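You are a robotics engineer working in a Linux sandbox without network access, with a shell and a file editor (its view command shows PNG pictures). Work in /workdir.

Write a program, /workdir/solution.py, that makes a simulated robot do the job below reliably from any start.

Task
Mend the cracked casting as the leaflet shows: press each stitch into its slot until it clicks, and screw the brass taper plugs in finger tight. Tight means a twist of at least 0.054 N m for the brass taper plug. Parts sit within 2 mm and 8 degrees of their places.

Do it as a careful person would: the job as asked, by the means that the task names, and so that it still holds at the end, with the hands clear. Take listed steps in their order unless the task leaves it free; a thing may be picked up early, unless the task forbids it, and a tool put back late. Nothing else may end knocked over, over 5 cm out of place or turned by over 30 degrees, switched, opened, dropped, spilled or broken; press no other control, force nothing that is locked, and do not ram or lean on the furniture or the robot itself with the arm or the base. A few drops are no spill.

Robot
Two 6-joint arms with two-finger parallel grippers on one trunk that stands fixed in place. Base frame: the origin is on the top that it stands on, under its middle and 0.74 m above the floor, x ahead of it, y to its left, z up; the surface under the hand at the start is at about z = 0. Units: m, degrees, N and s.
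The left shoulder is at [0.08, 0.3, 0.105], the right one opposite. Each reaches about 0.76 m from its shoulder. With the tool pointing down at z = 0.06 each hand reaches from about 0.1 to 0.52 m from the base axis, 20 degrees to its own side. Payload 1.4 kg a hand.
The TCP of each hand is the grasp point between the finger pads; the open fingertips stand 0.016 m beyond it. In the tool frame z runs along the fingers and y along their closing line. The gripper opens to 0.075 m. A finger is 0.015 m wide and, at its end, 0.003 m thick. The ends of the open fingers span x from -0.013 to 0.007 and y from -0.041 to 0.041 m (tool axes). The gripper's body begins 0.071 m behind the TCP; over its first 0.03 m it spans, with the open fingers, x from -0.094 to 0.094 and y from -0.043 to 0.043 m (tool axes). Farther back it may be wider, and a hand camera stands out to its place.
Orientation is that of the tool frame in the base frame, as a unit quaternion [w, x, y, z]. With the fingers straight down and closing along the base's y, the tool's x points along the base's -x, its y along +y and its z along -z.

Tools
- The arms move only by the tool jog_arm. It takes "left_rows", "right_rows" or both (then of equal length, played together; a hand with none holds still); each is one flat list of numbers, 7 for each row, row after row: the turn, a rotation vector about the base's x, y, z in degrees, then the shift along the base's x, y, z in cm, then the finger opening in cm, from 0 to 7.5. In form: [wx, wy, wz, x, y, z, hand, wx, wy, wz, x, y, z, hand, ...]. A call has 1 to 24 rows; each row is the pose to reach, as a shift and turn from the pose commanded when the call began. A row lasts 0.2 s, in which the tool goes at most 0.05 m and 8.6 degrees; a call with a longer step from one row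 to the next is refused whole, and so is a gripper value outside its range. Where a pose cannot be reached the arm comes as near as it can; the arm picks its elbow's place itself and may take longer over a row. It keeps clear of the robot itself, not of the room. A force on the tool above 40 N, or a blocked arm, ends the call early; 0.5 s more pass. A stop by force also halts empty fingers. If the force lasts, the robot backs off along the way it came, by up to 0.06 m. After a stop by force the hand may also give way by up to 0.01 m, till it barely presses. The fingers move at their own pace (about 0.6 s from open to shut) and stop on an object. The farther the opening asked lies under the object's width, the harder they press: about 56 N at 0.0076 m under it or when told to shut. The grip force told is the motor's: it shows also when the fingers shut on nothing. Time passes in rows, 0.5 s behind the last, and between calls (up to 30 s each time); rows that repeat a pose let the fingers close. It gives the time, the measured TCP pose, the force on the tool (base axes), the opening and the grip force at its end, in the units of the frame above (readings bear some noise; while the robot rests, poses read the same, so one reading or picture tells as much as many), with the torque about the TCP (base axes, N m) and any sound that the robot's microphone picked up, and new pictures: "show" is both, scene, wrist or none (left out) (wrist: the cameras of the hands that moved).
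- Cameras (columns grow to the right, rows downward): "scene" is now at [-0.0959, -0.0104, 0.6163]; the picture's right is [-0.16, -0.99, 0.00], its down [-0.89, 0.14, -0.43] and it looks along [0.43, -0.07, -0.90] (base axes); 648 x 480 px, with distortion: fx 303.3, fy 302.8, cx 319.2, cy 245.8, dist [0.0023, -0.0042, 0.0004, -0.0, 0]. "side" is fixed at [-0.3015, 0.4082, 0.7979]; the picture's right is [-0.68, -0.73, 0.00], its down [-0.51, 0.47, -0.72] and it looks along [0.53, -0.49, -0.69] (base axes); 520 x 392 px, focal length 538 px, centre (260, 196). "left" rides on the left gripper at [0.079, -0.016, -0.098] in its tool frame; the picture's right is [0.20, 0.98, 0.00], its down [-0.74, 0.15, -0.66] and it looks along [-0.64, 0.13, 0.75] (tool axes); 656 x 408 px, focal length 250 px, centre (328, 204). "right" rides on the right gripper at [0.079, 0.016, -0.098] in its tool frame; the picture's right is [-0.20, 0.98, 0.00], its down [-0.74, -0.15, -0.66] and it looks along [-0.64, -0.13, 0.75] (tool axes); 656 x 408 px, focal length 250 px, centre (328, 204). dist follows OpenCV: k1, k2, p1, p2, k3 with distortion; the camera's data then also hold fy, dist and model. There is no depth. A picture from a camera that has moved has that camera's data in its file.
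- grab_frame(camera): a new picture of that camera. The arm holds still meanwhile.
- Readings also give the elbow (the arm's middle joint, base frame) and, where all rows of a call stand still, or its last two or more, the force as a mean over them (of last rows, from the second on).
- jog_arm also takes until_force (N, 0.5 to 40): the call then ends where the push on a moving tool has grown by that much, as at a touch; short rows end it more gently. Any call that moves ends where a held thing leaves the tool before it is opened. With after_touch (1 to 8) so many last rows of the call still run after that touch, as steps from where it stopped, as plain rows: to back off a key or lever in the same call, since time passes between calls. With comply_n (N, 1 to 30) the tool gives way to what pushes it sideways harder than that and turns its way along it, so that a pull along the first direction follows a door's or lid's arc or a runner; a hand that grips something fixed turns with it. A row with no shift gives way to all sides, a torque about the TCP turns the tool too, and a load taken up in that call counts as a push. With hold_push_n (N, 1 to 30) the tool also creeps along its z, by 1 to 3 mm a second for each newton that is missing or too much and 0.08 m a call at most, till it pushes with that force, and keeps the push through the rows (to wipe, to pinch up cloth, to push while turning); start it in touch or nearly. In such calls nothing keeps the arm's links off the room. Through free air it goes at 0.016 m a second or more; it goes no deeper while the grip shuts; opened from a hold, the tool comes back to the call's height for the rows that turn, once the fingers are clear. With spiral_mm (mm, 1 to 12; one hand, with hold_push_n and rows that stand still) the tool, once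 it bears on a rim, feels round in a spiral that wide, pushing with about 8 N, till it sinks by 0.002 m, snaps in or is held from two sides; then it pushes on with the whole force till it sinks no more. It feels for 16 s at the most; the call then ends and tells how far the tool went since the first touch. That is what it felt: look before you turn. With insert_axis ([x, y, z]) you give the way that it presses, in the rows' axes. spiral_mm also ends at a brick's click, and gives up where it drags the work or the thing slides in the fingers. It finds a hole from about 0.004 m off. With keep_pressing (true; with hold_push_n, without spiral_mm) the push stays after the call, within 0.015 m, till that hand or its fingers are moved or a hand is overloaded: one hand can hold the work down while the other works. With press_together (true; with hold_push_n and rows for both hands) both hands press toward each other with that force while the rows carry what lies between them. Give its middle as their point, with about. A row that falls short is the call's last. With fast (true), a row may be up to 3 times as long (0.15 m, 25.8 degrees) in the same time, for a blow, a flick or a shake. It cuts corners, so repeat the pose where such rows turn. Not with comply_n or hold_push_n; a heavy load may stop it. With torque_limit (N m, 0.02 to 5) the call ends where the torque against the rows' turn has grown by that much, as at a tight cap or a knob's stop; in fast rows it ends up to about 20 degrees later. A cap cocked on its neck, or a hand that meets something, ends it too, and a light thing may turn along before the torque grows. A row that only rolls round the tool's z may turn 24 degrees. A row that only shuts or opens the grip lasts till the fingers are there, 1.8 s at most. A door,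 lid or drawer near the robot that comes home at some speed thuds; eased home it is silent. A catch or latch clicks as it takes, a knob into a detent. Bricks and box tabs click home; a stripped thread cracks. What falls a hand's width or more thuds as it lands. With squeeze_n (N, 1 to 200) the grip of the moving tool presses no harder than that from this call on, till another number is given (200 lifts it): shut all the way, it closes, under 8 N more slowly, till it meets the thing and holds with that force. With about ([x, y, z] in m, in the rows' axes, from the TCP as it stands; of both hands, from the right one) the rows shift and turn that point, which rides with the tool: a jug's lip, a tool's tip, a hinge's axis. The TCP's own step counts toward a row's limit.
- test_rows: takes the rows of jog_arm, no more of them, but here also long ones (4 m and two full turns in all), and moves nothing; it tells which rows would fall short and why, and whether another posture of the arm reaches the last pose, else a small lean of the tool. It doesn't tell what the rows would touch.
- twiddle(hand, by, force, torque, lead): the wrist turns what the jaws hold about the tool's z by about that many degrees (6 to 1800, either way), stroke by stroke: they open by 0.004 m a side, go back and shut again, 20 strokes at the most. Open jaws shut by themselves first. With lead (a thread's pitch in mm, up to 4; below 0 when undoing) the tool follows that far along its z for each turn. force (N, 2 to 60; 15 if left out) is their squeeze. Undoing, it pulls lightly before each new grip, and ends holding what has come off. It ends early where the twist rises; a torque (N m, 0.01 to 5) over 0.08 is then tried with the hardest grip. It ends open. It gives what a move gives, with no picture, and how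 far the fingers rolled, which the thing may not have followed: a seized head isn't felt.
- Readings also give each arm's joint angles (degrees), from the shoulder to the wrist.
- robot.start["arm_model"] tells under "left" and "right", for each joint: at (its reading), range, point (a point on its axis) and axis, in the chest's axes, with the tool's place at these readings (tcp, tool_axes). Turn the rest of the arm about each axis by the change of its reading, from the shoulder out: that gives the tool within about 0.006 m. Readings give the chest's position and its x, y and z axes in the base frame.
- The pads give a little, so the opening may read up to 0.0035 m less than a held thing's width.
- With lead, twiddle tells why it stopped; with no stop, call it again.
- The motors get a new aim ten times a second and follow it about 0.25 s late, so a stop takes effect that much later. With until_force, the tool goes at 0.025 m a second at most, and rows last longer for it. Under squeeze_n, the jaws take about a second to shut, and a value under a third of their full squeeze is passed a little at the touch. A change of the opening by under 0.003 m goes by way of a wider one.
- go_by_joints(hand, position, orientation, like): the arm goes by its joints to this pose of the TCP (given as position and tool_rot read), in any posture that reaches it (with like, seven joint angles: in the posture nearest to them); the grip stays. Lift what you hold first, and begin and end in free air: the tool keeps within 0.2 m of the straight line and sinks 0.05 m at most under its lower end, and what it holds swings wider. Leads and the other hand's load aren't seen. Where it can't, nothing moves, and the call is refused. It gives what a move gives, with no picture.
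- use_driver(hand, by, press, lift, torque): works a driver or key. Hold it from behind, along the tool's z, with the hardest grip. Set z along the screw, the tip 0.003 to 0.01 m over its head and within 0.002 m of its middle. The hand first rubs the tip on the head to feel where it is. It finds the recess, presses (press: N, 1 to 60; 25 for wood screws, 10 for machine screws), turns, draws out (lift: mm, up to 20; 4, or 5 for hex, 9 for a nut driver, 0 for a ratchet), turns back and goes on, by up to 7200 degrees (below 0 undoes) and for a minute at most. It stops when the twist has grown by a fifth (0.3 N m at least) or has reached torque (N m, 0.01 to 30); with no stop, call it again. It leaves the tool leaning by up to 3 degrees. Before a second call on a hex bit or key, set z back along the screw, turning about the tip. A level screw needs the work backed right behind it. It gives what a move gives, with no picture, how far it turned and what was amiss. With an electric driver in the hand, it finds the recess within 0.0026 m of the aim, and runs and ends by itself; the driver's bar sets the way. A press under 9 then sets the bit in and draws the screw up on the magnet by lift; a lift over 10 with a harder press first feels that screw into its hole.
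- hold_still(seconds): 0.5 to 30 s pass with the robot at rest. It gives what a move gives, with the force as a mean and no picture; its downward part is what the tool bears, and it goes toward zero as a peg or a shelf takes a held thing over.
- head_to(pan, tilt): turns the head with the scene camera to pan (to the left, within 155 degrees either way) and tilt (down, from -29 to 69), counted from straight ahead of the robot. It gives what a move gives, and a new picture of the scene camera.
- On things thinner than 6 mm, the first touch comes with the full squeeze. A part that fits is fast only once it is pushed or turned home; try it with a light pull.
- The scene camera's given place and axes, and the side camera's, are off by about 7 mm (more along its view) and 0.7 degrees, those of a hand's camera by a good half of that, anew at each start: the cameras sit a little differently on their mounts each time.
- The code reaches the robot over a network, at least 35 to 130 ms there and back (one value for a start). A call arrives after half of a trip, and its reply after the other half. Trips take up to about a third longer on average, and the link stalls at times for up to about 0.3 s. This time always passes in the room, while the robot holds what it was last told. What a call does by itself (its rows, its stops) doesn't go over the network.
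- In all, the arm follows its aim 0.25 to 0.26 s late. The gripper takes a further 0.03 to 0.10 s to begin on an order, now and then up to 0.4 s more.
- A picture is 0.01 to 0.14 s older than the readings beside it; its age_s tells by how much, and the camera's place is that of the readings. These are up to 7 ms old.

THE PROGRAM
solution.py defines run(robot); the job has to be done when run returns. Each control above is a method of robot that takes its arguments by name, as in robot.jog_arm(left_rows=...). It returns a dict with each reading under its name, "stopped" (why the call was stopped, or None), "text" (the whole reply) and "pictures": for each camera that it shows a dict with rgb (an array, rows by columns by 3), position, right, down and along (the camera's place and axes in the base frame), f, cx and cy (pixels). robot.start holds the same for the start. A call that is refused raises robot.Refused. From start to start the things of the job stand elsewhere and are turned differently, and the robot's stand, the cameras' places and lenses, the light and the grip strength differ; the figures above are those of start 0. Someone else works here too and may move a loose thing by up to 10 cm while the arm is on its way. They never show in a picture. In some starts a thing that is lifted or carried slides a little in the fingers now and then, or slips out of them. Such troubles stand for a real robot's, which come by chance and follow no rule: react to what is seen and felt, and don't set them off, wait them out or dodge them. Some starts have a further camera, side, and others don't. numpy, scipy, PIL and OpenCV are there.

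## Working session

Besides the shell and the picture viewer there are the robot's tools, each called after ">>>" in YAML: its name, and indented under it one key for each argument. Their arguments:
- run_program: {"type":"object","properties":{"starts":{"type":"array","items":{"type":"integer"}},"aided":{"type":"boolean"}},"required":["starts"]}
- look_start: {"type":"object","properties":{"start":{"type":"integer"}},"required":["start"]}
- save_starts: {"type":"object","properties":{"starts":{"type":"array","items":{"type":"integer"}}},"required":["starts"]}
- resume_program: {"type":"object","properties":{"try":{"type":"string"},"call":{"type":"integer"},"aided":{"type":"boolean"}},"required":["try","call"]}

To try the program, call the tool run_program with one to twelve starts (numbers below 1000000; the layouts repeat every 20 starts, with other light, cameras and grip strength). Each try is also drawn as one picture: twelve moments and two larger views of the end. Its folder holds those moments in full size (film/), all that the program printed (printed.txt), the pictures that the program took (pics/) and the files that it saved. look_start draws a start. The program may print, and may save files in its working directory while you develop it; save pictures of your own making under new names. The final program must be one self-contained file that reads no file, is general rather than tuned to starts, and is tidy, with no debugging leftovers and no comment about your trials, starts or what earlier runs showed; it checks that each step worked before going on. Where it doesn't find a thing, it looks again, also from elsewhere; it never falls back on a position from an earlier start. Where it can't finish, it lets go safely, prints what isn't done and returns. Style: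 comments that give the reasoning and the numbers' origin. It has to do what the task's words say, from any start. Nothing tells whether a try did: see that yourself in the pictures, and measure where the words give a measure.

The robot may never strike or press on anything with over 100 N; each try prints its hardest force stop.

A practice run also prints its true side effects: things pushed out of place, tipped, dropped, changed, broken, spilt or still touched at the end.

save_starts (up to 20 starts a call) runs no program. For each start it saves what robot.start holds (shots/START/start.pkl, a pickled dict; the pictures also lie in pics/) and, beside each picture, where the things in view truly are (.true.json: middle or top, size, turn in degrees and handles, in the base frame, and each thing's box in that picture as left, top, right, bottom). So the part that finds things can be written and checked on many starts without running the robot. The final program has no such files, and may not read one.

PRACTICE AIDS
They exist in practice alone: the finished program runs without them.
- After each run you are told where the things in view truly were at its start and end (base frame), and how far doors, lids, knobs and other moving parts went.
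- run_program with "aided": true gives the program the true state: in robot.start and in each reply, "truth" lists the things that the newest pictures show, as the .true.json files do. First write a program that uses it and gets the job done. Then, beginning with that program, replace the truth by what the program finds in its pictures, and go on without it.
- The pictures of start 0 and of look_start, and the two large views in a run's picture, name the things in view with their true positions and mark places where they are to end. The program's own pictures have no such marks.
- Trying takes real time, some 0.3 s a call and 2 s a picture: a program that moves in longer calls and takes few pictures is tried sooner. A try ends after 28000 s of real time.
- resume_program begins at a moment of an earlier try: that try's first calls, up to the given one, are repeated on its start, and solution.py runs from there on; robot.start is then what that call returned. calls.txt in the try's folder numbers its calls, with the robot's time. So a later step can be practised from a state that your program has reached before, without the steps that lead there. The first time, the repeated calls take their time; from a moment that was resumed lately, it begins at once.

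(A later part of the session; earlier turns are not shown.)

```bash
cd /workdir; ls; ls src runs; cat kin.py; cat src/a_base.py
```

```text
cal.pkl
cal2.pkl
cast.py
dev.py
e1.py
fingers.pkl
kin.py
mont.py
pics
runs
shots
solution.py
src
start0
t1.py
t10.py
t11.py
t12.py
t2.py
t3.py
t4.py
t5.py
t6.py
t7.py
t8.py
t9.py
v
runs:
002_start0
003_start0
003_start10
003_start3
003_start7

src:
a_base.py
c_vision.py
d_things.py
import numpy as np, pickle, os, time, cv2
from scipy.spatial.transform import Rotation as Rot
np.set_printoptions(precision=4,suppress=True,linewidth=170)
def quatR(q): return Rot.from_quat([q[1],q[2],q[3],q[0]]).as_matrix()
def rv(v): return Rot.from_rotvec(v).as_matrix()
def lg(R): return Rot.from_matrix(R).as_rotvec()
def Rx(a): c,s=np.cos(a),np.sin(a); return np.array([[1,0,0],[0,c,-s],[0,s,c]])
def Ry(a): c,s=np.cos(a),np.sin(a); return np.array([[c,0,s],[0,1,0],[-s,0,c]])
def Rz(a): c,s=np.cos(a),np.sin(a); return np.array([[c,-s,0],[s,c,0],[0,0,1]])
D=np.pi/180
R0=np.diag([-1.,1,-1])
def down(yaw,tilt=0,roll=0): return Rz(yaw*D)@Ry(-tilt*D)@Rx(roll*D)@R0   # tilt>0: fingers point forward, camera goes down
def pose(p,R):
    T=np.eye(4);T[:3,:3]=R;T[:3,3]=p;return T
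LU=0.264;FX,FZ=0.245,0.06;LW=0.0739;WT=np.array([-0.044,0,-0.1664])
LO=np.array([-148,-88,2,-88,2,-118.]);HI=np.array([173,118,175,88,178,118.])
def fk(q,side,full=False):
    # side=-1 right, +1 left; q: 6 joint readings deg
    a=np.radians(q);m=-side
    R1=Rz(m*a[0]);b=np.array([0.06,0.3*side,0.105])
    S=b+R1@[0.02,0,0];R2=R1@Ry(a[1]);E=S+R2@[0,0,LU]
    R3=R2@Ry(a[2]-np.pi/2);J=E+R3@[FX,0,FZ]
    R4=R3@Ry(a[3]-np.pi/2);W=J+R4@[0,0,-LW]
    R5=R4@Rx(-m*(a[4]-np.pi/2));R6=R5@Rz(-m*a[5]);R=R6@R0
    T=pose(W-R@WT,R)
    if full: return T,np.array([b,S,E,J,W,W]),np.array([[0,0,m],R1[:,1],R1[:,1],R1[:,1],-m*R4[:,0],-m*R5[:,2]])
    return T
def ik(T,side):
    m=-side;R=T[:3,:3];W=T[:3,3]+R@WT-[0.06,0.3*side,0.105]
    az=np.arctan2(W[1],W[0]);r=np.hypot(W[0],W[1])
    M=Rz(-az)@R@R0
    b=np.arcsin(np.clip(-M[1,2],-1,1));ph=np.arctan2(M[0,2],M[2,2]);c=np.arctan2(M[1,0],M[1,1])
    x=r-0.02+LW*np.sin(ph);z=W[2]+LW*np.cos(ph)
    LF=np.hypot(FX,FZ);d=np.hypot(x,z);cs=(d*d-LU*LU-LF*LF)/(2*LU*LF)
    if abs(cs)>1: return None
    e=np.arccos(cs);q2=np.arctan2(x,z)-np.arctan2(LF*np.sin(e),LU+LF*cs)
    q3=e+np.arctan2(FZ,FX)
    return np.degrees([m*az,q2,q3,ph-q2-q3+np.pi,np.pi/2-m*b,-m*c])
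def ok(q,mg=2): return q is not None and (q>LO+mg).all() and (q<HI-mg).all()
def joints(r,h): return np.array(r[h+'_joint angles'])[[0,1,3,4,5,6]]
def meas(r,h): return pose(r[h+'_position'],quatR(r[h+'_tool_rot']))
LOG=[]
class Arm:
    def __init__(s,robot,h):
        s.r=robot;s.h=h;s.side=1 if h=='left' else -1;s.last=robot.start
        s.T=meas(s.last,h);s.g=s.last[h+'_finger_gap']*100
    def path(s,Ts,g=None,show='none',hold=0,tag='',**kw):
        if g is not None: s.g=g
        Ts=list(Ts)+[Ts[-1]]*hold
        while Ts:
            ch,Ts=Ts[:24],Ts[24:];rows=[]
            for T in ch: rows+=list(lg(T[:3,:3]@s.T[:3,:3].T)/D)+list((T[:3,3]-s.T[:3,3])*100)+[min(7.5,s.g)]
            r=s.r.jog_arm(**{s.h+'_rows':[float(x) for x in rows]},show='none' if Ts else show,**kw)
            s.T=ch[-1];s.last=r
            if r['stopped'] or any('out of reach' in k for k in r):
                print('  !!',r['stopped'],[v for k,v in r.items() if 'out of reach' in k]);s.T=meas(r,s.h);Ts=[]
        LOG.append(dict(h=s.h,cmd=s.T,r=r,tag=tag))
        return r
    def line(s,T,step=0.02,**kw):
        d=T[:3,3]-s.T[:3,3];w=lg(T[:3,:3]@s.T[:3,:3].T)
        n=int(max(1,np.ceil(np.linalg.norm(d)/step),np.ceil(np.linalg.norm(w)/D/7)))
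        return s.path([pose(s.T[:3,3]+d*i/n,rv(w*i/n)@s.T[:3,:3]) for i in range(1,n+1)],**kw)
    def joint(s,T,**kw):
        q0=ik(s.T,s.side);q1=ik(T,s.side);assert ok(q1),q1
        for n in range(1,200):
            Ts=[fk(q0+(q1-q0)*i/n,s.side) for i in range(n+1)]
            if all(np.linalg.norm(a[:3,3]-b[:3,3])<0.035 and np.linalg.norm(lg(a[:3,:3]@b[:3,:3].T))<8*D for a,b in zip(Ts,Ts[1:])): break
        for i in range(1,n): Ts[i][2,3]=max(Ts[i][2,3],min(T[2,3],s.T[2,3]))
        return s.path(Ts[1:],**kw)
def save():
    pickle.dump(LOG,open('log.pkl','wb'))
import cv2
import numpy as np
from scipy.optimize import least_squares
from scipy.spatial.transform import Rotation

MM, DEG = 0.001, np.pi / 180
X_AXIS, Y_AXIS, Z_AXIS = np.eye(3)
norm, inv = np.linalg.norm, np.linalg.inv


# ---------------------------------------------------------------- rigid poses

def rot(vector):
    return cv2.Rodrigues(np.asarray(vector, float))[0]


def rot_x(angle):
    return rot(X_AXIS * angle)


def rot_y(angle):
    return rot(Y_AXIS * angle)


def rot_z(angle):
    return rot(Z_AXIS * angle)


def rotvec(matrix):
    return Rotation.from_matrix(matrix).as_rotvec()


def pose(position=(0, 0, 0), rotation=np.eye(3)):
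    matrix = np.eye(4)
    matrix[:3, :3], matrix[:3, 3] = rotation, position
    return matrix


def carry(frame, points):
    """Points given in a frame, as the frame's parent sees them."""
    return np.asarray(points) @ frame[:3, :3].T + frame[:3, 3]


def shifted(frame, shift):
    return pose(frame[:3, 3] + shift, frame[:3, :3])


def raised(frame, height):
    return shifted(frame, Z_AXIS * height)


def nudged(frame, step):
    """Shifted along the parent's axes and turned about its own."""
    return pose(frame[:3, 3] + step[:3], frame[:3, :3] @ rot(step[3:6]))


def difference(target, frame):
    """The shift and the turn, both in the parent's axes, from frame to target."""
    return target[:3, 3] - frame[:3, 3], rotvec(target[:3, :3] @ frame[:3, :3].T)


def heading(direction):
    return np.arctan2(direction[1], direction[0])


def angle_between(a, b):
    return np.arccos(np.clip(a @ b / norm(a) / norm(b), -1, 1))


def spread(shift_mm, turn_deg):
    """Six standard deviations of a pose; each half is one number or three."""
    return np.r_[np.ones(3) * shift_mm * MM, np.ones(3) * turn_deg * DEG]


def grid(*axes):
    return np.stack(np.meshgrid(*axes, indexing="ij"), -1).reshape(-1, len(axes)).astype(float)


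def circle(radius, height, corners=16, start=0.0):
    angle = start + np.arange(corners) * 2 * np.pi / corners
    return np.c_[radius * np.cos(angle), radius * np.sin(angle), np.full(corners, height)]
```

```bash
cd /workdir; cat src/c_vision.py; cat src/d_things.py
```

```text
# ---------------------------------------------------------------- pictures

_LEVEL = np.arange(256) / 255
LINEAR = np.where(_LEVEL < 0.04045, _LEVEL / 12.92, ((_LEVEL + 0.055) / 1.055) ** 2.4).astype("f")

# Hue range (degrees) and the saturation at which a pixel counts by half, after white balance.
PAINTS = {"gold": (34.5, 60, 0.3), "red": (-8, 13, 0.3), "blue": (208, 230, 0.28),
          "wood": (22, 34.5, 0.28), "green": (100, 170, 0.13), "teal": (188, 207, 0.22)}


def ramp(value, middle, width):
    return np.clip((value - middle) / width + 0.5, 0, 1)


def sample(image, pixels):
    pixels = np.asarray(pixels, "f")
    return cv2.remap(image, pixels[..., 0], pixels[..., 1], cv2.INTER_LINEAR,
                     borderMode=cv2.BORDER_REPLICATE)


def camera_pose(picture):
    axes = np.array([picture["right"], picture["down"], picture["along"]]).T
    return pose(picture["position"], Rotation.from_matrix(axes).as_matrix())


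class View:
    """A picture in linear light with the table as white, and its camera's pose."""

    def __init__(self, picture, camera, hidden=None):
        rgb = picture["rgb"]
        self.camera = camera
        self.focal = np.array([picture["f"], picture.get("fy", picture["f"])])
        self.centre = np.array([picture["cx"], picture["cy"]])
        self.size = np.array(rgb.shape[1::-1])
        if picture.get("dist") is not None:
            lens = np.c_[np.r_[np.diag(self.focal), [[0, 0]]], np.r_[self.centre, 1]]
            rgb = cv2.undistort(rgb, lens, np.asarray(picture["dist"], float))
        self.hidden = np.zeros(rgb.shape[:2], "f") if hidden is None else hidden.astype("f")
        self.light = LINEAR[rgb] / self.white(LINEAR[rgb])
        smooth = np.sqrt(cv2.GaussianBlur(self.light, (0, 0), 0.5))
        self.hue, self.saturation, self.value = cv2.split(cv2.cvtColor(smooth, cv2.COLOR_RGB2HSV))
        self.masks = {}

    def white(self, light):
        """The usual colour of what is bright and nearly grey on the near part of the table."""
        pixels = grid(range(0, self.size[0], 4), range(0, self.size[1], 4)).astype(int)
        colours = light[pixels[:, 1], pixels[:, 0]]
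        level, spot = colours.mean(1), self.on_plane(pixels, 0)
        grey = (np.ptp(colours, axis=1) < 0.45 * level) & (level > 0.6 * np.percentile(level, 75))
        table = grey & (np.abs(spot[:, 0] - 0.22) < 0.2) & (np.abs(spot[:, 1]) < 0.65)
        return np.median(colours[table if table.sum() > 150 else grey], 0)

    def paint(self, name):
        """From 0 to 1 for each pixel: how surely it has this colour."""
        if name not in self.masks:
            if name == "dark":
                around = cv2.morphologyEx(self.value, cv2.MORPH_CLOSE, np.ones((41, 41)))
                mask = 1 - ramp(self.value / (around + 0.01), 0.65, 0.3)
            else:
                low, high, least = PAINTS[name]
                hue = (self.hue + 20) % 360 - 20
                mask = ramp(hue, low, 3) * (1 - ramp(hue, high, 3))
                # Brass that mirrors wood takes on its hue, but is more saturated than wood.
                mirrored = ramp(self.saturation, 0.64, 0.06)
                if name == "gold":
                    mask = np.maximum(mask, mirrored * (hue > 22) * (hue < high))
                elif name == "wood":
                    mask = mask * (1 - mirrored)
                mask = mask * ramp(self.saturation, least, least) * ramp(self.value, 0.12, 0.08)
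            self.masks[name] = (mask * (1 - self.hidden)).astype("f")
        return self.masks[name]

    def depth(self, points):
        return (points - self.camera[:3, 3]) @ self.camera[:3, 2]

    def project(self, points):
        local = (np.asarray(points) - self.camera[:3, 3]) @ self.camera[:3, :3]
        return local[..., :2] / np.maximum(local[..., 2:], 0.005) * self.focal + self.centre

    def on_plane(self, pixels, height):
        flat = (np.asarray(pixels) - self.centre) / self.focal
        ray = np.concatenate([flat, np.ones_like(flat[..., :1])], -1) @ self.camera[:3, :3].T
        return self.camera[:3, 3] + ray * (height - self.camera[2, 3]) / np.minimum(ray[..., 2:], -0.01)

    def shows(self, pixels, margin=3):
        inside = ((pixels >= margin) & (pixels <= self.size - 1 - margin)).all(-1)
        return inside & (sample(self.hidden, pixels[None])[0] < 0.1)


# ---------------------------------------------------------------- fitting shapes to pictures

class Outline:
    """Flat round patches of one colour that face along z: discs, or the mouths of bores."""

    def __init__(self, colour, centres, radius, angles):
        self.colour, self.rim = colour, 6 * MM
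        self.bodies = [circle(radius, 0) + centre for centre in centres]
        self.normals = np.array([rot_z(a * DEG)[0] for ring in angles for a in ring])
        self.points = np.repeat(np.array(centres), [len(ring) for ring in angles], 0) + radius * self.normals

    def faces(self, view, frame):
        return angle_between(view.camera[:3, 3] - frame[:3, 3], frame[:3, 2]) < 78 * DEG

    def contour(self, view, frame):
        """Points on the outline, and the outward direction at each in the picture."""
        pixels = view.project(carry(frame, self.points))
        along = view.project(carry(frame, self.points + np.cross(Z_AXIS, self.normals) * 1e-4)) - pixels
        outward = along[:, ::-1] * [-1, 1]
        return self.points, outward / np.maximum(norm(outward, axis=1), 1e-9)[:, None]


class Solid:
    """Convex bodies of one colour, seen by their common silhouette."""

    def __init__(self, colour, bodies, rim=4 * MM):
        self.colour, self.bodies, self.rim = colour, bodies, rim

    def faces(self, view, frame):
        return True

    def contour(self, view, frame):
        pixels = [view.project(carry(frame, body)) for body in self.bodies]
        hulls = [cv2.convexHull(p.astype("f"), returnPoints=False)[:, 0] for p in pixels]
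        points, outward = [], []
        for body, pixel, hull in zip(self.bodies, pixels, hulls):
            along = np.roll(pixel[hull], -1, 0) - pixel[hull]
            length = np.r_[0, np.cumsum(norm(along, axis=1))]
            at = np.linspace(0, length[-1], int(np.clip(length[-1] / 2.5, 12, 90)), endpoint=False) + 0.01
            side = np.minimum(np.searchsorted(length, at) - 1, len(hull) - 1)
            share = ((at - length[side]) / np.diff(length)[side])[:, None]
            point = body[hull][side] * (1 - share) + np.roll(body[hull], -1, 0)[side] * share
            free, seen = np.ones(len(at), bool), view.project(carry(frame, point))
            for other, rim in zip(pixels, hulls):
                if other is not pixel:
                    rim = other[rim].astype("f")
                    free &= [cv2.pointPolygonTest(rim, tuple(p), True) < -1.5 for p in seen]
            points.append(point[free])
            outward.append((along[:, ::-1] * [1, -1] / norm(along, axis=1)[:, None].clip(1e-9))[side][free])
        return np.concatenate(points), np.concatenate(outward)


def without(colour, share):
    """A projector that takes most of one colour's direction out of any colour."""
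    direction = np.array(colour) / norm(colour)
    return (np.eye(3) - share * np.outer(direction, direction)).astype("f")


# An edge is located in whatever does not vary beside it: brass has facets of any brightness,
# and the discs lie on grey steel of any brightness.
EDGE_FILTER = {"gold": without((1, 0.58, 0.12), 0.8), "wood": without((1, 0.55, 0.26), 0.6),
               "dark": np.eye(3, dtype="f"), "teal": np.eye(3, dtype="f"), "disc": without((1, 1, 1), 0.95)}
EDGE_BIAS = 0.19  # px: the tone curve and sharpening make the bright side of an edge this much wider


def find_edges(view, shape, pixels, outward, reach):
    """How far out each point's edge lies in the picture (px), and where one was found."""
    steps = np.arange(-reach - 3, reach + 3.01, 0.5)
    line = pixels[:, None] + steps[:, None] * outward[:, None]
    mask = sample(view.paint(shape.colour), line)
    disc = isinstance(shape, Outline) and shape.colour != "dark"
    colour = sample(view.light, line) @ EDGE_FILTER["disc" if disc else shape.colour]
    middle = np.arange(5, len(steps) - 5)
    drop = mask[:, middle - 4] - mask[:, middle + 4]
    slope = norm(colour[:, middle + 2] - colour[:, middle - 2], axis=2)
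    merit = np.sqrt(slope) * np.clip(drop, 0, 0.6) * (1 - 0.35 * np.abs(steps[middle]) / reach)
    rows, best = np.arange(len(pixels)), np.argmax(merit[:, 1:-1], 1) + 1
    best = np.clip(best + np.argmax([slope[rows, best + k] for k in (-1, 0, 1)], 0) - 1, 1, len(middle) - 2)
    before, peak, after = (slope[rows, best + k] for k in (-1, 0, 1))
    offset = steps[middle][best] + 0.25 * np.clip((before - after) / np.minimum(before - 2 * peak + after, -1e-6), -2, 2)
    if shape.colour == "dark":
        offset += EDGE_BIAS
    return offset, (drop[rows, best] > 0.35) & view.shows(pixels + offset[:, None] * outward)


def fit_pose(view, shapes, prior, sigma, reaches=(4, 3, 2, 2), start=None):
    """The pose that lays the shapes' contours on the picture's edges, held loosely to a prior.

    Returns the pose, how many contour points then lie on an edge, and how many are in sight.
    """
    frame, matched, in_sight = prior if start is None else start, 0, 0
    for reach in reaches:
        pairs, in_sight, matched = [], 0, 0
        for shape in shapes:
            points, outward = shape.contour(view, frame)
            pixels = view.project(carry(frame, points))
            offset, found = find_edges(view, shape, pixels, outward, reach)
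            in_sight += view.shows(pixels).sum()
            pairs.append(np.c_[points, outward, (pixels * outward).sum(1) + offset][found])
        points, outward, edge = np.split(np.concatenate(pairs), [3, 5], axis=1)
        if len(points) < 6:
            break

        def miss(frame):
            return (view.project(carry(frame, points)) * outward).sum(1) - edge[:, 0]

        for _ in range(3):
            error = miss(frame)
            slope = np.array([miss(nudged(frame, step)) - error for step in np.eye(6) * 1e-5]).T / 1e-5
            # Neighbouring points share their errors, so each counts for about half.
            weight = 0.5 / (max(0.35, reach / 4 - 0.15) ** 2 + error ** 2)
            away = np.r_[frame[:3, 3] - prior[:3, 3], rotvec(prior[:3, :3].T @ frame[:3, :3])]
            frame = nudged(frame, -np.linalg.solve(slope.T * weight @ slope + np.diag(sigma ** -2),
                                                   slope.T @ (weight * error) + away / sigma ** 2))
        matched = (np.abs(miss(frame)) < 0.8).sum()
    return frame, matched, in_sight


def draw(view, shape, frame, corner, size, zoom=1):
    """The shape's silhouette in a window of the picture."""
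    image = np.zeros((size[1] * zoom, size[0] * zoom), np.uint8)
    for body in shape.bodies:
        pixels = (view.project(carry(frame, body)) - corner + 0.5) * zoom - 0.5
        cv2.fillConvexPoly(image, cv2.convexHull(np.int32(pixels.clip(-9e3, 9e3) * 16)), 255, cv2.LINE_8, 4)
    return cv2.resize(image, tuple(size), interpolation=cv2.INTER_AREA).astype("f") / 255


def window(image, corner, size, outside):
    """A part of an image that may reach past its border."""
    return cv2.warpAffine(image, np.c_[np.eye(2), -corner], tuple(size), flags=cv2.INTER_NEAREST,
                          borderValue=outside)


def slide(view, shape, frame, span):
    """Slide a shape up to span px over its colour; returns the best overlap (1 at most) and pose.

    Colour that spills over the silhouette counts against it, and hidden pixels don't count.
    """
    points = carry(frame, np.concatenate(shape.bodies))
    middle, pixels = points.mean(0), view.project(points)
    if not shape.faces(view, frame) or view.depth(points).min() < 0.04 or np.ptp(pixels, axis=0).max() > 700:
        return 0.0, frame
    rim = int(np.clip(shape.rim * view.focal[0] / view.depth(middle), 2, 14))
    corner = np.floor(pixels.min(0)) - rim - 1
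    size = (np.ceil(pixels.max(0)) + rim + 2 - corner).astype(int)
    inside = draw(view, shape, frame, corner, size, 3 if size.max() < 120 else 1)
    around = cv2.dilate(inside, cv2.getStructuringElement(cv2.MORPH_ELLIPSE, (2 * rim + 1,) * 2))
    around -= cv2.dilate(inside, np.ones((2, 2))) if rim < 3 else inside
    colour = window(view.paint(shape.colour), corner - span, size + 2 * span, 0)
    visible = 1 - window(view.hidden, corner - span, size + 2 * span, 1)
    overlap = cv2.matchTemplate(colour, inside - around, cv2.TM_CCORR)
    overlap /= np.maximum(cv2.matchTemplate(visible, inside, cv2.TM_CCORR), 0.6 * inside.sum() + 1e-6)
    _, score, _, at = cv2.minMaxLoc(overlap)
    return score, shifted(frame, view.on_plane(view.project(middle) + at - span, middle[2]) - middle)


def blobs(view, colour, join, least):
    """The pixels of each patch of a colour; patches within join px count as one."""
    mask = (view.paint(colour) > 0.5).astype(np.uint8)
    count, labels = cv2.connectedComponents(cv2.dilate(mask, np.ones((join + 1, join + 1))))
    pixels = np.argwhere(mask)[:, ::-1]
    label = labels[pixels[:, 1], pixels[:, 0]]
    return [pixels[label == k] for k in np.flatnonzero(np.bincount(label, minlength=count) >= least)]


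# ---------------------------------------------------------------- the things of the job

# Sizes are those of the kit, measured in close pictures. The casting's frame lies in the middle
# of its top, with x across the crack; slots and holes follow each other along it every 21 mm.
CASTING_TOP, CASTING_HALF = 24 * MM, np.array([70, 125]) * MM
PITCH, BORE_RADIUS, DISC_RADIUS = 10.5 * MM, 5.25 * MM, 3.9 * MM
STITCH_HEIGHT, STITCH_RADIUS = 17 * MM, 5 * MM
PLUG_LENGTH, HEAD_LENGTH, HEAD_FLATS = 36 * MM, 20 * MM, 12 * MM
LOBES = {"long": 7, "medium": 5, "short": 3, "plug": 1}
COLOUR = {"long": "red", "medium": "blue", "short": "gold", "plug": "gold"}

# The leaflet's order: the long stitch, both medium, both short, and then the five plugs.
PLACES = [(kind, np.array([x, y, 0]) * MM) for kind, x, y in (
    ("long", 4, 98.5), ("medium", 6, 56.5), ("medium", -6, 14.5), ("short", -5, -27.5), ("short", 8, -69.5),
    ("plug", 8, 77.5), ("plug", 0, 35.5), ("plug", -9, -6.5), ("plug", 2, -48.5), ("plug", 11, -90.5))]


def lobe_centres(kind, height=0.0):
    return grid((np.arange(LOBES[kind]) - (LOBES[kind] - 1) / 2) * PITCH, [0], [height])


def mouths(places):
    """The rims of empty slots and holes; where lobes join, there is no rim."""
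    centres, angles = [], []
    for kind, middle in places:
        for k, centre in enumerate(lobe_centres(kind) + middle):
            centres.append(centre)
            angles.append([60, 90, 120, 240, 270, 300] + [150, 180, 210] * (k == 0)
                          + [-30, 0, 30] * (k == LOBES[kind] - 1))
    return Outline("dark", centres, BORE_RADIUS, angles)


def part_shape(kind, origin=(0, 0, 0), sunk=0.0):
    """What pictures show of a part. Its frame lies in its foot, z up and x along a stitch."""
    if kind != "plug":
        centres = lobe_centres(kind, STITCH_HEIGHT) + origin
        return Outline(COLOUR[kind], centres, DISC_RADIUS, [range(0, 360, 30)] * len(centres))
    # Chamfers take about 0.7 mm off the silhouette at each end.
    corner, neck, foot = HEAD_FLATS / np.sqrt(3), PLUG_LENGTH - HEAD_LENGTH, max(sunk, 0.6 * MM)
    head = np.r_[circle(corner, PLUG_LENGTH - 0.9 * MM, 6), circle(corner, neck, 6)]
    stub = np.r_[circle(5.3 * MM, neck), circle(4.3 * MM + foot / 16, min(foot, neck))]
    return Solid("gold", [head + origin, stub + origin])
```

```bash
cd /workdir; cat dev.py; cat cast.py; cat t8.py; cat t9.py; cat e1.py
```

```text
from kin import *
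def cam_pose(c): return pose(c['position'],np.array([c['right'],c['down'],c['along']]).T)
def Kof(c): return np.array([[c['f'],0,c['cx']],[0,c.get('fy',c['f']),c['cy']],[0,0,1.]])
def rect(c,T,z,x0,x1,y0,y1,res):
    # rows: x descending, cols: y descending
    Ti=np.linalg.inv(T);A=np.array([[0,-res,x1],[-res,0,y1],[0,0,z],[0,0,1.]])
    H=Kof(c)@Ti[:3]@A
    return cv2.warpPerspective(c['rgb'],H,(int((y1-y0)/res),int((x1-x0)/res)),flags=cv2.INTER_CUBIC|cv2.WARP_INVERSE_MAP)
def show(ims,cols,name='v/a.png'):
    ims=list(ims)
    h=max(i.shape[0] for i in ims);w=max(i.shape[1] for i in ims)
    ims=[cv2.copyMakeBorder(i if i.ndim==3 else cv2.cvtColor(i,cv2.COLOR_GRAY2RGB),0,h-i.shape[0]+2,0,w-i.shape[1]+2,0) for i in ims]
    while len(ims)%cols: ims.append(ims[0]*0)
    cv2.imwrite(name,np.vstack([np.hstack(ims[i:i+cols]) for i in range(0,len(ims),cols)])[:,:,::-1])
from scipy.optimize import least_squares
def nominal_mount(side):
    # mean over starts
    a=np.array([-0.6424,0.1330*side,0.7547]);r=np.array([0.2030*side,0.9792,0]);a/=np.linalg.norm(a);r-=a*(a@r);r/=np.linalg.norm(r)
    return pose([0.0790,-0.016*side,-0.0983],np.array([r,np.cross(a,r),a]).T)
F=249.6;CC=np.array([328,204.])
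def proj(T,P,f=F,c=CC):
    Q=(P-T[:3,3])@T[:3,:3]
    return Q[...,:2]/Q[...,2:]*f+c
def bump(T,d): return pose(T[:3,3]+d[:3],rv(d[3:6])@T[:3,:3])
def sample(img,p):
    p=np.asarray(p,np.float32)
    return cv2.remap(img,p[...,0],p[...,1],cv2.INTER_CUBIC,borderMode=cv2.BORDER_REPLICATE)
def edges(g,p,n,w):
    s=np.arange(-w-1.5,w+1.6,0.5)
    v=sample(g,p[:,None]+s[None,:,None]*n[:,None])
    d=v[:,4:]-v[:,:-4];s=s[2:-2]
    i=np.argmax(d[:,1:-1]*(1-0.3*np.abs(s[1:-1])/w),1)+1;k=np.arange(len(p))
    a,b,c=d[k,i-1],d[k,i],d[k,i+1]
    o=s[i]+0.25*np.clip((a-c)/np.minimum(a-2*b+c,-1e-6),-1.5,1.5)
    return o,b,v[k,np.maximum(i-1,0)],v[k,np.minimum(i+5,v.shape[1]-1)]
LIN=np.where(np.arange(256)/255<0.04045,np.arange(256)/255/12.92,((np.arange(256)/255+0.055)/1.055)**2.4).astype('f')
def lum(rgb): return LIN[rgb]@np.array([.3,.59,.11],'f')*255
from dev import *
SG,FM,MOUNTS=pickle.load(open('fingers.pkl','rb'))
def mount(i,h):
    X=bump(nominal_mount(-1),MOUNTS[(i,h)])
    if h=='left':
        Fy=np.diag([1,-1,1,1.]);Fx=np.diag([-1,1,1,1.]);X=Fy@X@Fx
        X=X@pose([0,0,0],Ry(1/F))  # flip about 327.5
    return X
FING=np.array([[7,-0.5,16.5],[7,3,16.5],[-5,-0.5,16.5],[-5,3,16.5],[7,7.5,-11],[-60,-0.5,-45],[-60,25,-60],[7,25.5,-52],[7,25.5,-70],[7,-0.5,-70]])/1000
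def hand_mask(X,side,g,grow=3):
    m=np.zeros((408,656),np.uint8)
    for s in (-1,1):
        for part in (FING[[0,1,2,3,4]].tolist()+[[0.007,-0.0005,-0.011],[-0.029,-0.0005,-0.011],[-0.029,0.007,-0.011]],FING[4:].tolist()+[[0.007,-0.0005,-0.011],[-0.029,-0.0005,-0.011]]):
            P=np.array(part)*[1,s,1]+[0,s*g/2,0]
            cv2.fillConvexPoly(m,cv2.convexHull(np.round(proj(X,P)).astype(np.int32)),1)
    P=np.array([[0.007,y,z] for y in(-.065,.065) for z in(-.062,-.12)])
    cv2.fillConvexPoly(m,cv2.convexHull(np.round(proj(X,P)).astype(np.int32)),1)
    return cv2.dilate(m,np.ones((2*grow+1,)*2,np.uint8))>0
NL=[7,5,5,3,3]
PAR0=np.array([4,98.5,6,56.5,-6,14.5,-5,-27.5,8,-69.5, 8,77.5,0,35.5,-9,-6.5,2,-48.5,11,-90.5, 10.5,5.3,5.3])/1000
def contour(par):
    P=[];N=[];I=[]
    for k in range(5):
        for j in range(NL[k]):
            c=par[2*k:2*k+2]+[(j-(NL[k]-1)/2)*par[20],0]
            an=[60,90,120,240,270,300]+([150,180,210] if j==0 else [])+([-30,0,30] if j==NL[k]-1 else [])
            for a in an: n=np.array([np.cos(a*D),np.sin(a*D)]);P.append(c+n*par[21]);N.append(n);I.append(k)
    for k in range(5):
        for a in range(15,360,30): n=np.array([np.cos(a*D),np.sin(a*D)]);P.append(par[10+2*k:12+2*k]+n*par[22]);N.append(n);I.append(5+k)
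    z=np.zeros((len(P),1));return np.c_[P,z],np.c_[N,z],np.array(I)
def cmeasure(Tc,par,g,mask,w,f=F):
    P,N,I=contour(par);p=proj(Tc,P,f);t=proj(Tc,P+1e-4*np.c_[-N[:,1],N[:,0],N[:,2]],f)-p;n=np.c_[t[:,1],-t[:,0]];n/=np.linalg.norm(n,axis=1)[:,None]
    n*=np.sign(((proj(Tc,P+1e-4*N,f)-p)*n).sum(1))[:,None]
    ins=(p[:,0]>4)&(p[:,0]<651)&(p[:,1]>4)&(p[:,1]<403)&(((P-Tc[:3,3])@Tc[:3,2])>0.02)
    pi=np.clip(np.round(p).astype(int),0,[655,407]);vis=ins&~mask[pi[:,1],pi[:,0]]
    o,c,i,e=edges(g,p,n,w);k=vis&(c>10)&(e>2.5*i)
    return p+n*o[:,None],n,k,vis,o
def cfit(Tc,par,g,mask,ws,f=F):
    P=contour(par)[0];T0=Tc;d=np.zeros(6);S=np.r_[[0.03]*3,[6*D]*3]
    for w in ws:
        q,n,k,vis,o=cmeasure(bump(T0,d),par,g,mask,w,f)
        fn=lambda d:np.r_[((proj(bump(T0,d),P,f)-q)*n).sum(1)[k]/max(0.3,w/4),d/S]
        r=least_squares(fn,d,loss='cauchy',x_scale=S,max_nfev=15);d=r.x
    Tc=bump(T0,d);q,n,k,vis,o=cmeasure(Tc,par,g,mask,2,f)
    return Tc,(k&(np.abs(o)<0.7)).sum(),vis.sum()
def coarse(Tc,par,rgb,mask):
    res=0.0015;c=dict(rgb=rgb,f=F,cx=328,cy=204)
    g=cv2.cvtColor(rgb,cv2.COLOR_RGB2GRAY).astype('f');bh=cv2.morphologyEx(g,cv2.MORPH_CLOSE,np.ones((31,31),np.uint8));dk=np.clip((1-g/(bh+1)-0.45)*4,0,1)*~mask
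    c['rgb']=dk.astype('f');im=rect(c,Tc,0,-0.13,0.13,-0.19,0.19,res)
    out=[]
    for sc in (0.88,0.94,1,1.06,1.12):
        for a in np.arange(-9,9.1,3):
            t=np.zeros((70,160),'f');R=Rz(a*D)[:2,:2]*sc
            C=[par[2*k:2*k+2]+[(j-(NL[k]-1)/2)*par[20],0] for k in range(5) for j in range(NL[k])]+list(par[10:20].reshape(5,2))
            for p in C:
                p=R@p;cv2.circle(t,(int(16*(80-p[1]/res)),int(16*(35-p[0]/res))),int(16*0.0052*sc/res),1,-1,cv2.LINE_AA,4)
            t=t-cv2.GaussianBlur(t,(0,0),5);t/=np.linalg.norm(t)
            r=cv2.matchTemplate(im,t,cv2.TM_CCORR);_,v,_,l=cv2.minMaxLoc(r)
            out.append((v,sc,a,np.array([0.13-(l[1]+35)*res,0.19-(l[0]+80)*res,0])))
    out.sort(key=lambda o:-o[0]);Ts=[]
    for v,sc,a,p in out[:4]:
        R=Rz(-a*D);Ts.append(pose(R@(Tc[:3,3]-p)/sc,R@Tc[:3,:3]))
    return Ts
from cast import *
C,par,ex,keys=pickle.load(open('cal2.pkl','rb'))
CP={0:(0.234,-0.174),3:(0.244,-0.084),7:(0.279,-0.189),10:(0.238,-0.179)}
def grav(q,side):
    T,P,A=fk(q,side,True);g=np.array([0,0,-9.81])
    ms=[(1.47,(P[1]+P[2])/2,1),(0.98,(P[2]+P[3])/2,2),(0.47,P[3]*0.4+P[4]*0.6,3),(0.4,P[4],4),(0.7,T[:3,3]+T[:3,:3]@[-0.035,0,-0.09],5)]
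    return np.array([sum(np.cross(c-P[j],m*g)@A[j] for m,c,k in ms if k>=j) for j in range(6)])
if __name__=='__main__':
  for s,h in keys:
    cs=[c for c in C if c['s']==s and c['h']==h];sd=1 if h=='left' else -1
    X=mount(s,h);Q=[ik(cam_pose(c['cam'])@np.linalg.inv(np.mean([np.linalg.inv(meas(c['r'],h))@cam_pose(c['cam']) for c in cs],0)),sd) for c in cs];G=[grav(q,sd) for q in Q]
    dr=[np.sign(b-a) for a,b in zip([Q[0]]+Q,Q)]
    def f(x):
        o=[];Tc=pose(np.r_[CP[s],0.025]+x[:3],Rz(x[3]*D))
        for c,q,g,d in zip(cs,Q,G,dr):
            T=fk(q+x[4:10]+x[10:16]*g+x[16:22]*d+x[28:34]*np.tanh(g/0.05),sd)@bump(X,x[22:28]);E=Tc@c['T']
            Xi=np.linalg.inv(bump(X,x[22:28]));T=T@Xi;E=E@Xi
            o.append(np.r_[(T[:3,3]-E[:3,3])/0.0005,lg(T[:3,:3]@E[:3,:3].T)/(0.25*D)])
        return np.r_[np.ravel(o),x/S]
    S=np.r_[.02,.02,.01,0.01,[3]*6,[0.001,1,1,3,3,3],[0.5]*6,[.001]*3,[.5*D]*3,[1e-3]*6]
    r=least_squares(f,np.zeros(34),x_scale=S,loss='soft_l1');x=r.x;e=r.fun[:-34].reshape(-1,6)*[.5,.5,.5,.25,.25,.25]
    print(s,h,'cast',x[:3]*1000+np.r_[CP[s],0.025]*1000,'off',x[4:10].round(2),'\n  compl',x[10:16].round(2),'backl',x[16:22].round(2),'mount',(x[22:28]*[1e3,1e3,1e3,1/D,1/D,1/D]).round(2),'\n  rms',e.std(0).round(2),'G',np.mean(G,0).round(2),np.std(G,0).round(2))
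from cast import *
import json,glob
C,par,ex,keys=pickle.load(open('cal2.pkl','rb'))
CT={0:(0.245,-0.18),3:(0.24,-0.08),7:(0.30,-0.18),10:(0.24,-0.18)}
def truth(i):
    T={}
    for f in glob.glob(f'shots/{i}/pics/*.true.json'):
        for t in json.load(open(f))['things']: T[(t['name'],tuple(t['centre']))]=t
    return list(T.values())
if __name__=='__main__':
  P=[];S=[]
  for s in CT:
    L=pickle.load(open(f'runs/003_start{s}/log.pkl','rb'));p=[];st=[]
    for c in C:
        if c['s']!=s: continue
        T=pose([*CT[s],0.024],np.eye(3))@c['T'];rgb=L[c['li']]['r']['pictures'][c['h']]['rgb']
        for t in truth(s):
            if 'stitch' not in t['name'] and 'brass' not in t['name']: continue
            z=(t['centre']-T[:3,3])@T[:3,2];u=proj(T,np.array(t['centre'])).astype(int)
            if z>0.05 and 45<u[0]<610 and 35<u[1]<300 and not c['m'][u[1],u[0]]:
                im=cv2.getRectSubPix(rgb,(80,80),(float(u[0]),float(u[1])))
                (p if 'brass' in t['name'] else st).append((z,cv2.resize(im,None,fx=3,fy=3,interpolation=cv2.INTER_CUBIC)))
    p.sort(key=lambda a:a[0]);st.sort(key=lambda a:a[0]);P+=[a[1] for a in p[:10:2]]+[a[1] for a in st[:6:2]]
  show(P,8)
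def cam_pose(c): return pose(c['position'],np.array([c['right'],c['down'],c['along']]).T)
def casting_xy(c):
    hsv=cv2.cvtColor(c['rgb'],cv2.COLOR_RGB2HSV)
    m=(hsv[...,0]>55)&(hsv[...,0]<95)&(hsv[...,1]>60)
    v,u=np.nonzero(m);T=cam_pose(c)
    d=np.stack([(u-c['cx'])/c['f'],(v-c['cy'])/c['f'],np.ones(len(u))],1)@T[:3,:3].T
    P=T[:3,3]+d*((0.025-T[2,3])/d[:,2])[:,None]
    P=P[(P[:,0]>0.1)&(P[:,0]<0.44)&(P[:,1]>-0.5)&(P[:,1]<0.05)]
    return (np.percentile(P,3,0)+np.percentile(P,97,0))/2
def run(robot):
    rng=np.random.default_rng(int(robot.start['pictures']['scene']['f']*10))
    a=Arm(robot,'right');b=Arm(robot,'left')
    LOG.append(dict(h=None,r=robot.start,tag='start'))
    a.joint(pose([0.12,-0.55,0.13],down(-75)))
    r=robot.head_to(pan=-15,tilt=58);LOG.append(dict(h=None,r=r,tag='scene'))
    C=casting_xy(r['pictures']['scene']);print(C)
    for arm,N in ((a,45),(b,14)):
        X=np.linalg.inv(meas(robot.start,arm.h))@cam_pose(robot.start['pictures'][arm.h])
        Ps=[]
        while len(Ps)<N:
            T=pose([rng.uniform(0.1,0.42),rng.uniform(-0.55,0.1),rng.uniform(0.085,0.17)],down(rng.uniform(-150,150),rng.uniform(-25,25),rng.uniform(-15,15)))
            q=ik(T,arm.side)
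            if not ok(q,6): continue
            Tc=np.linalg.inv(T@X);p=Tc[:3,:3]@C+Tc[:3,3];u=p[:2]/p[2]*250+[328,204]
            if not(p[2]>0 and 120<u[0]<536 and 50<u[1]<170 and p[2]<0.36): continue
            pts=np.array([[x,y,z] for x in(-.094,.094) for y in(-.05,.05) for z in(-.07,-.2)])@T[:3,:3].T+T[:3,3]
            if (pts[:,0]>0.40+pts[:,2]*0.45).any() or pts[:,2].min()<0.09: continue
            if np.hypot(pts[:,0]-0.06,pts[:,1]-0.3*arm.side).min()<0.1 or np.hypot(pts[:,0],pts[:,1]).min()<0.1: continue
            Ps.append((q,T))
        q=ik(arm.T,arm.side)
        while Ps:
            i=np.argmin([np.abs(p[0]-q).sum() for p in Ps]);q,T=Ps.pop(i)
            arm.joint(T,show='wrist',tag='cal')
        arm.joint(pose([0.25,0.12*arm.side,0.11],down(-20*arm.side)))
        for g in (6,4.5,3,2,1.2,0.6,0): arm.line(arm.T,g=g,show='wrist',hold=1,tag='gap')
        if arm is a:
            for k in range(50):
                sc=rng.choice([0.001,0.003,0.01])
                T=pose(np.array([0.27,-0.18,0.09])+rng.normal(size=3)*sc,rv(rng.normal(size=3)*sc*4)@down(0))
                a.line(T,tag='fric',g=7.5)
            a.joint(pose([0.12,-0.55,0.13],down(-75)))
    save()
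```

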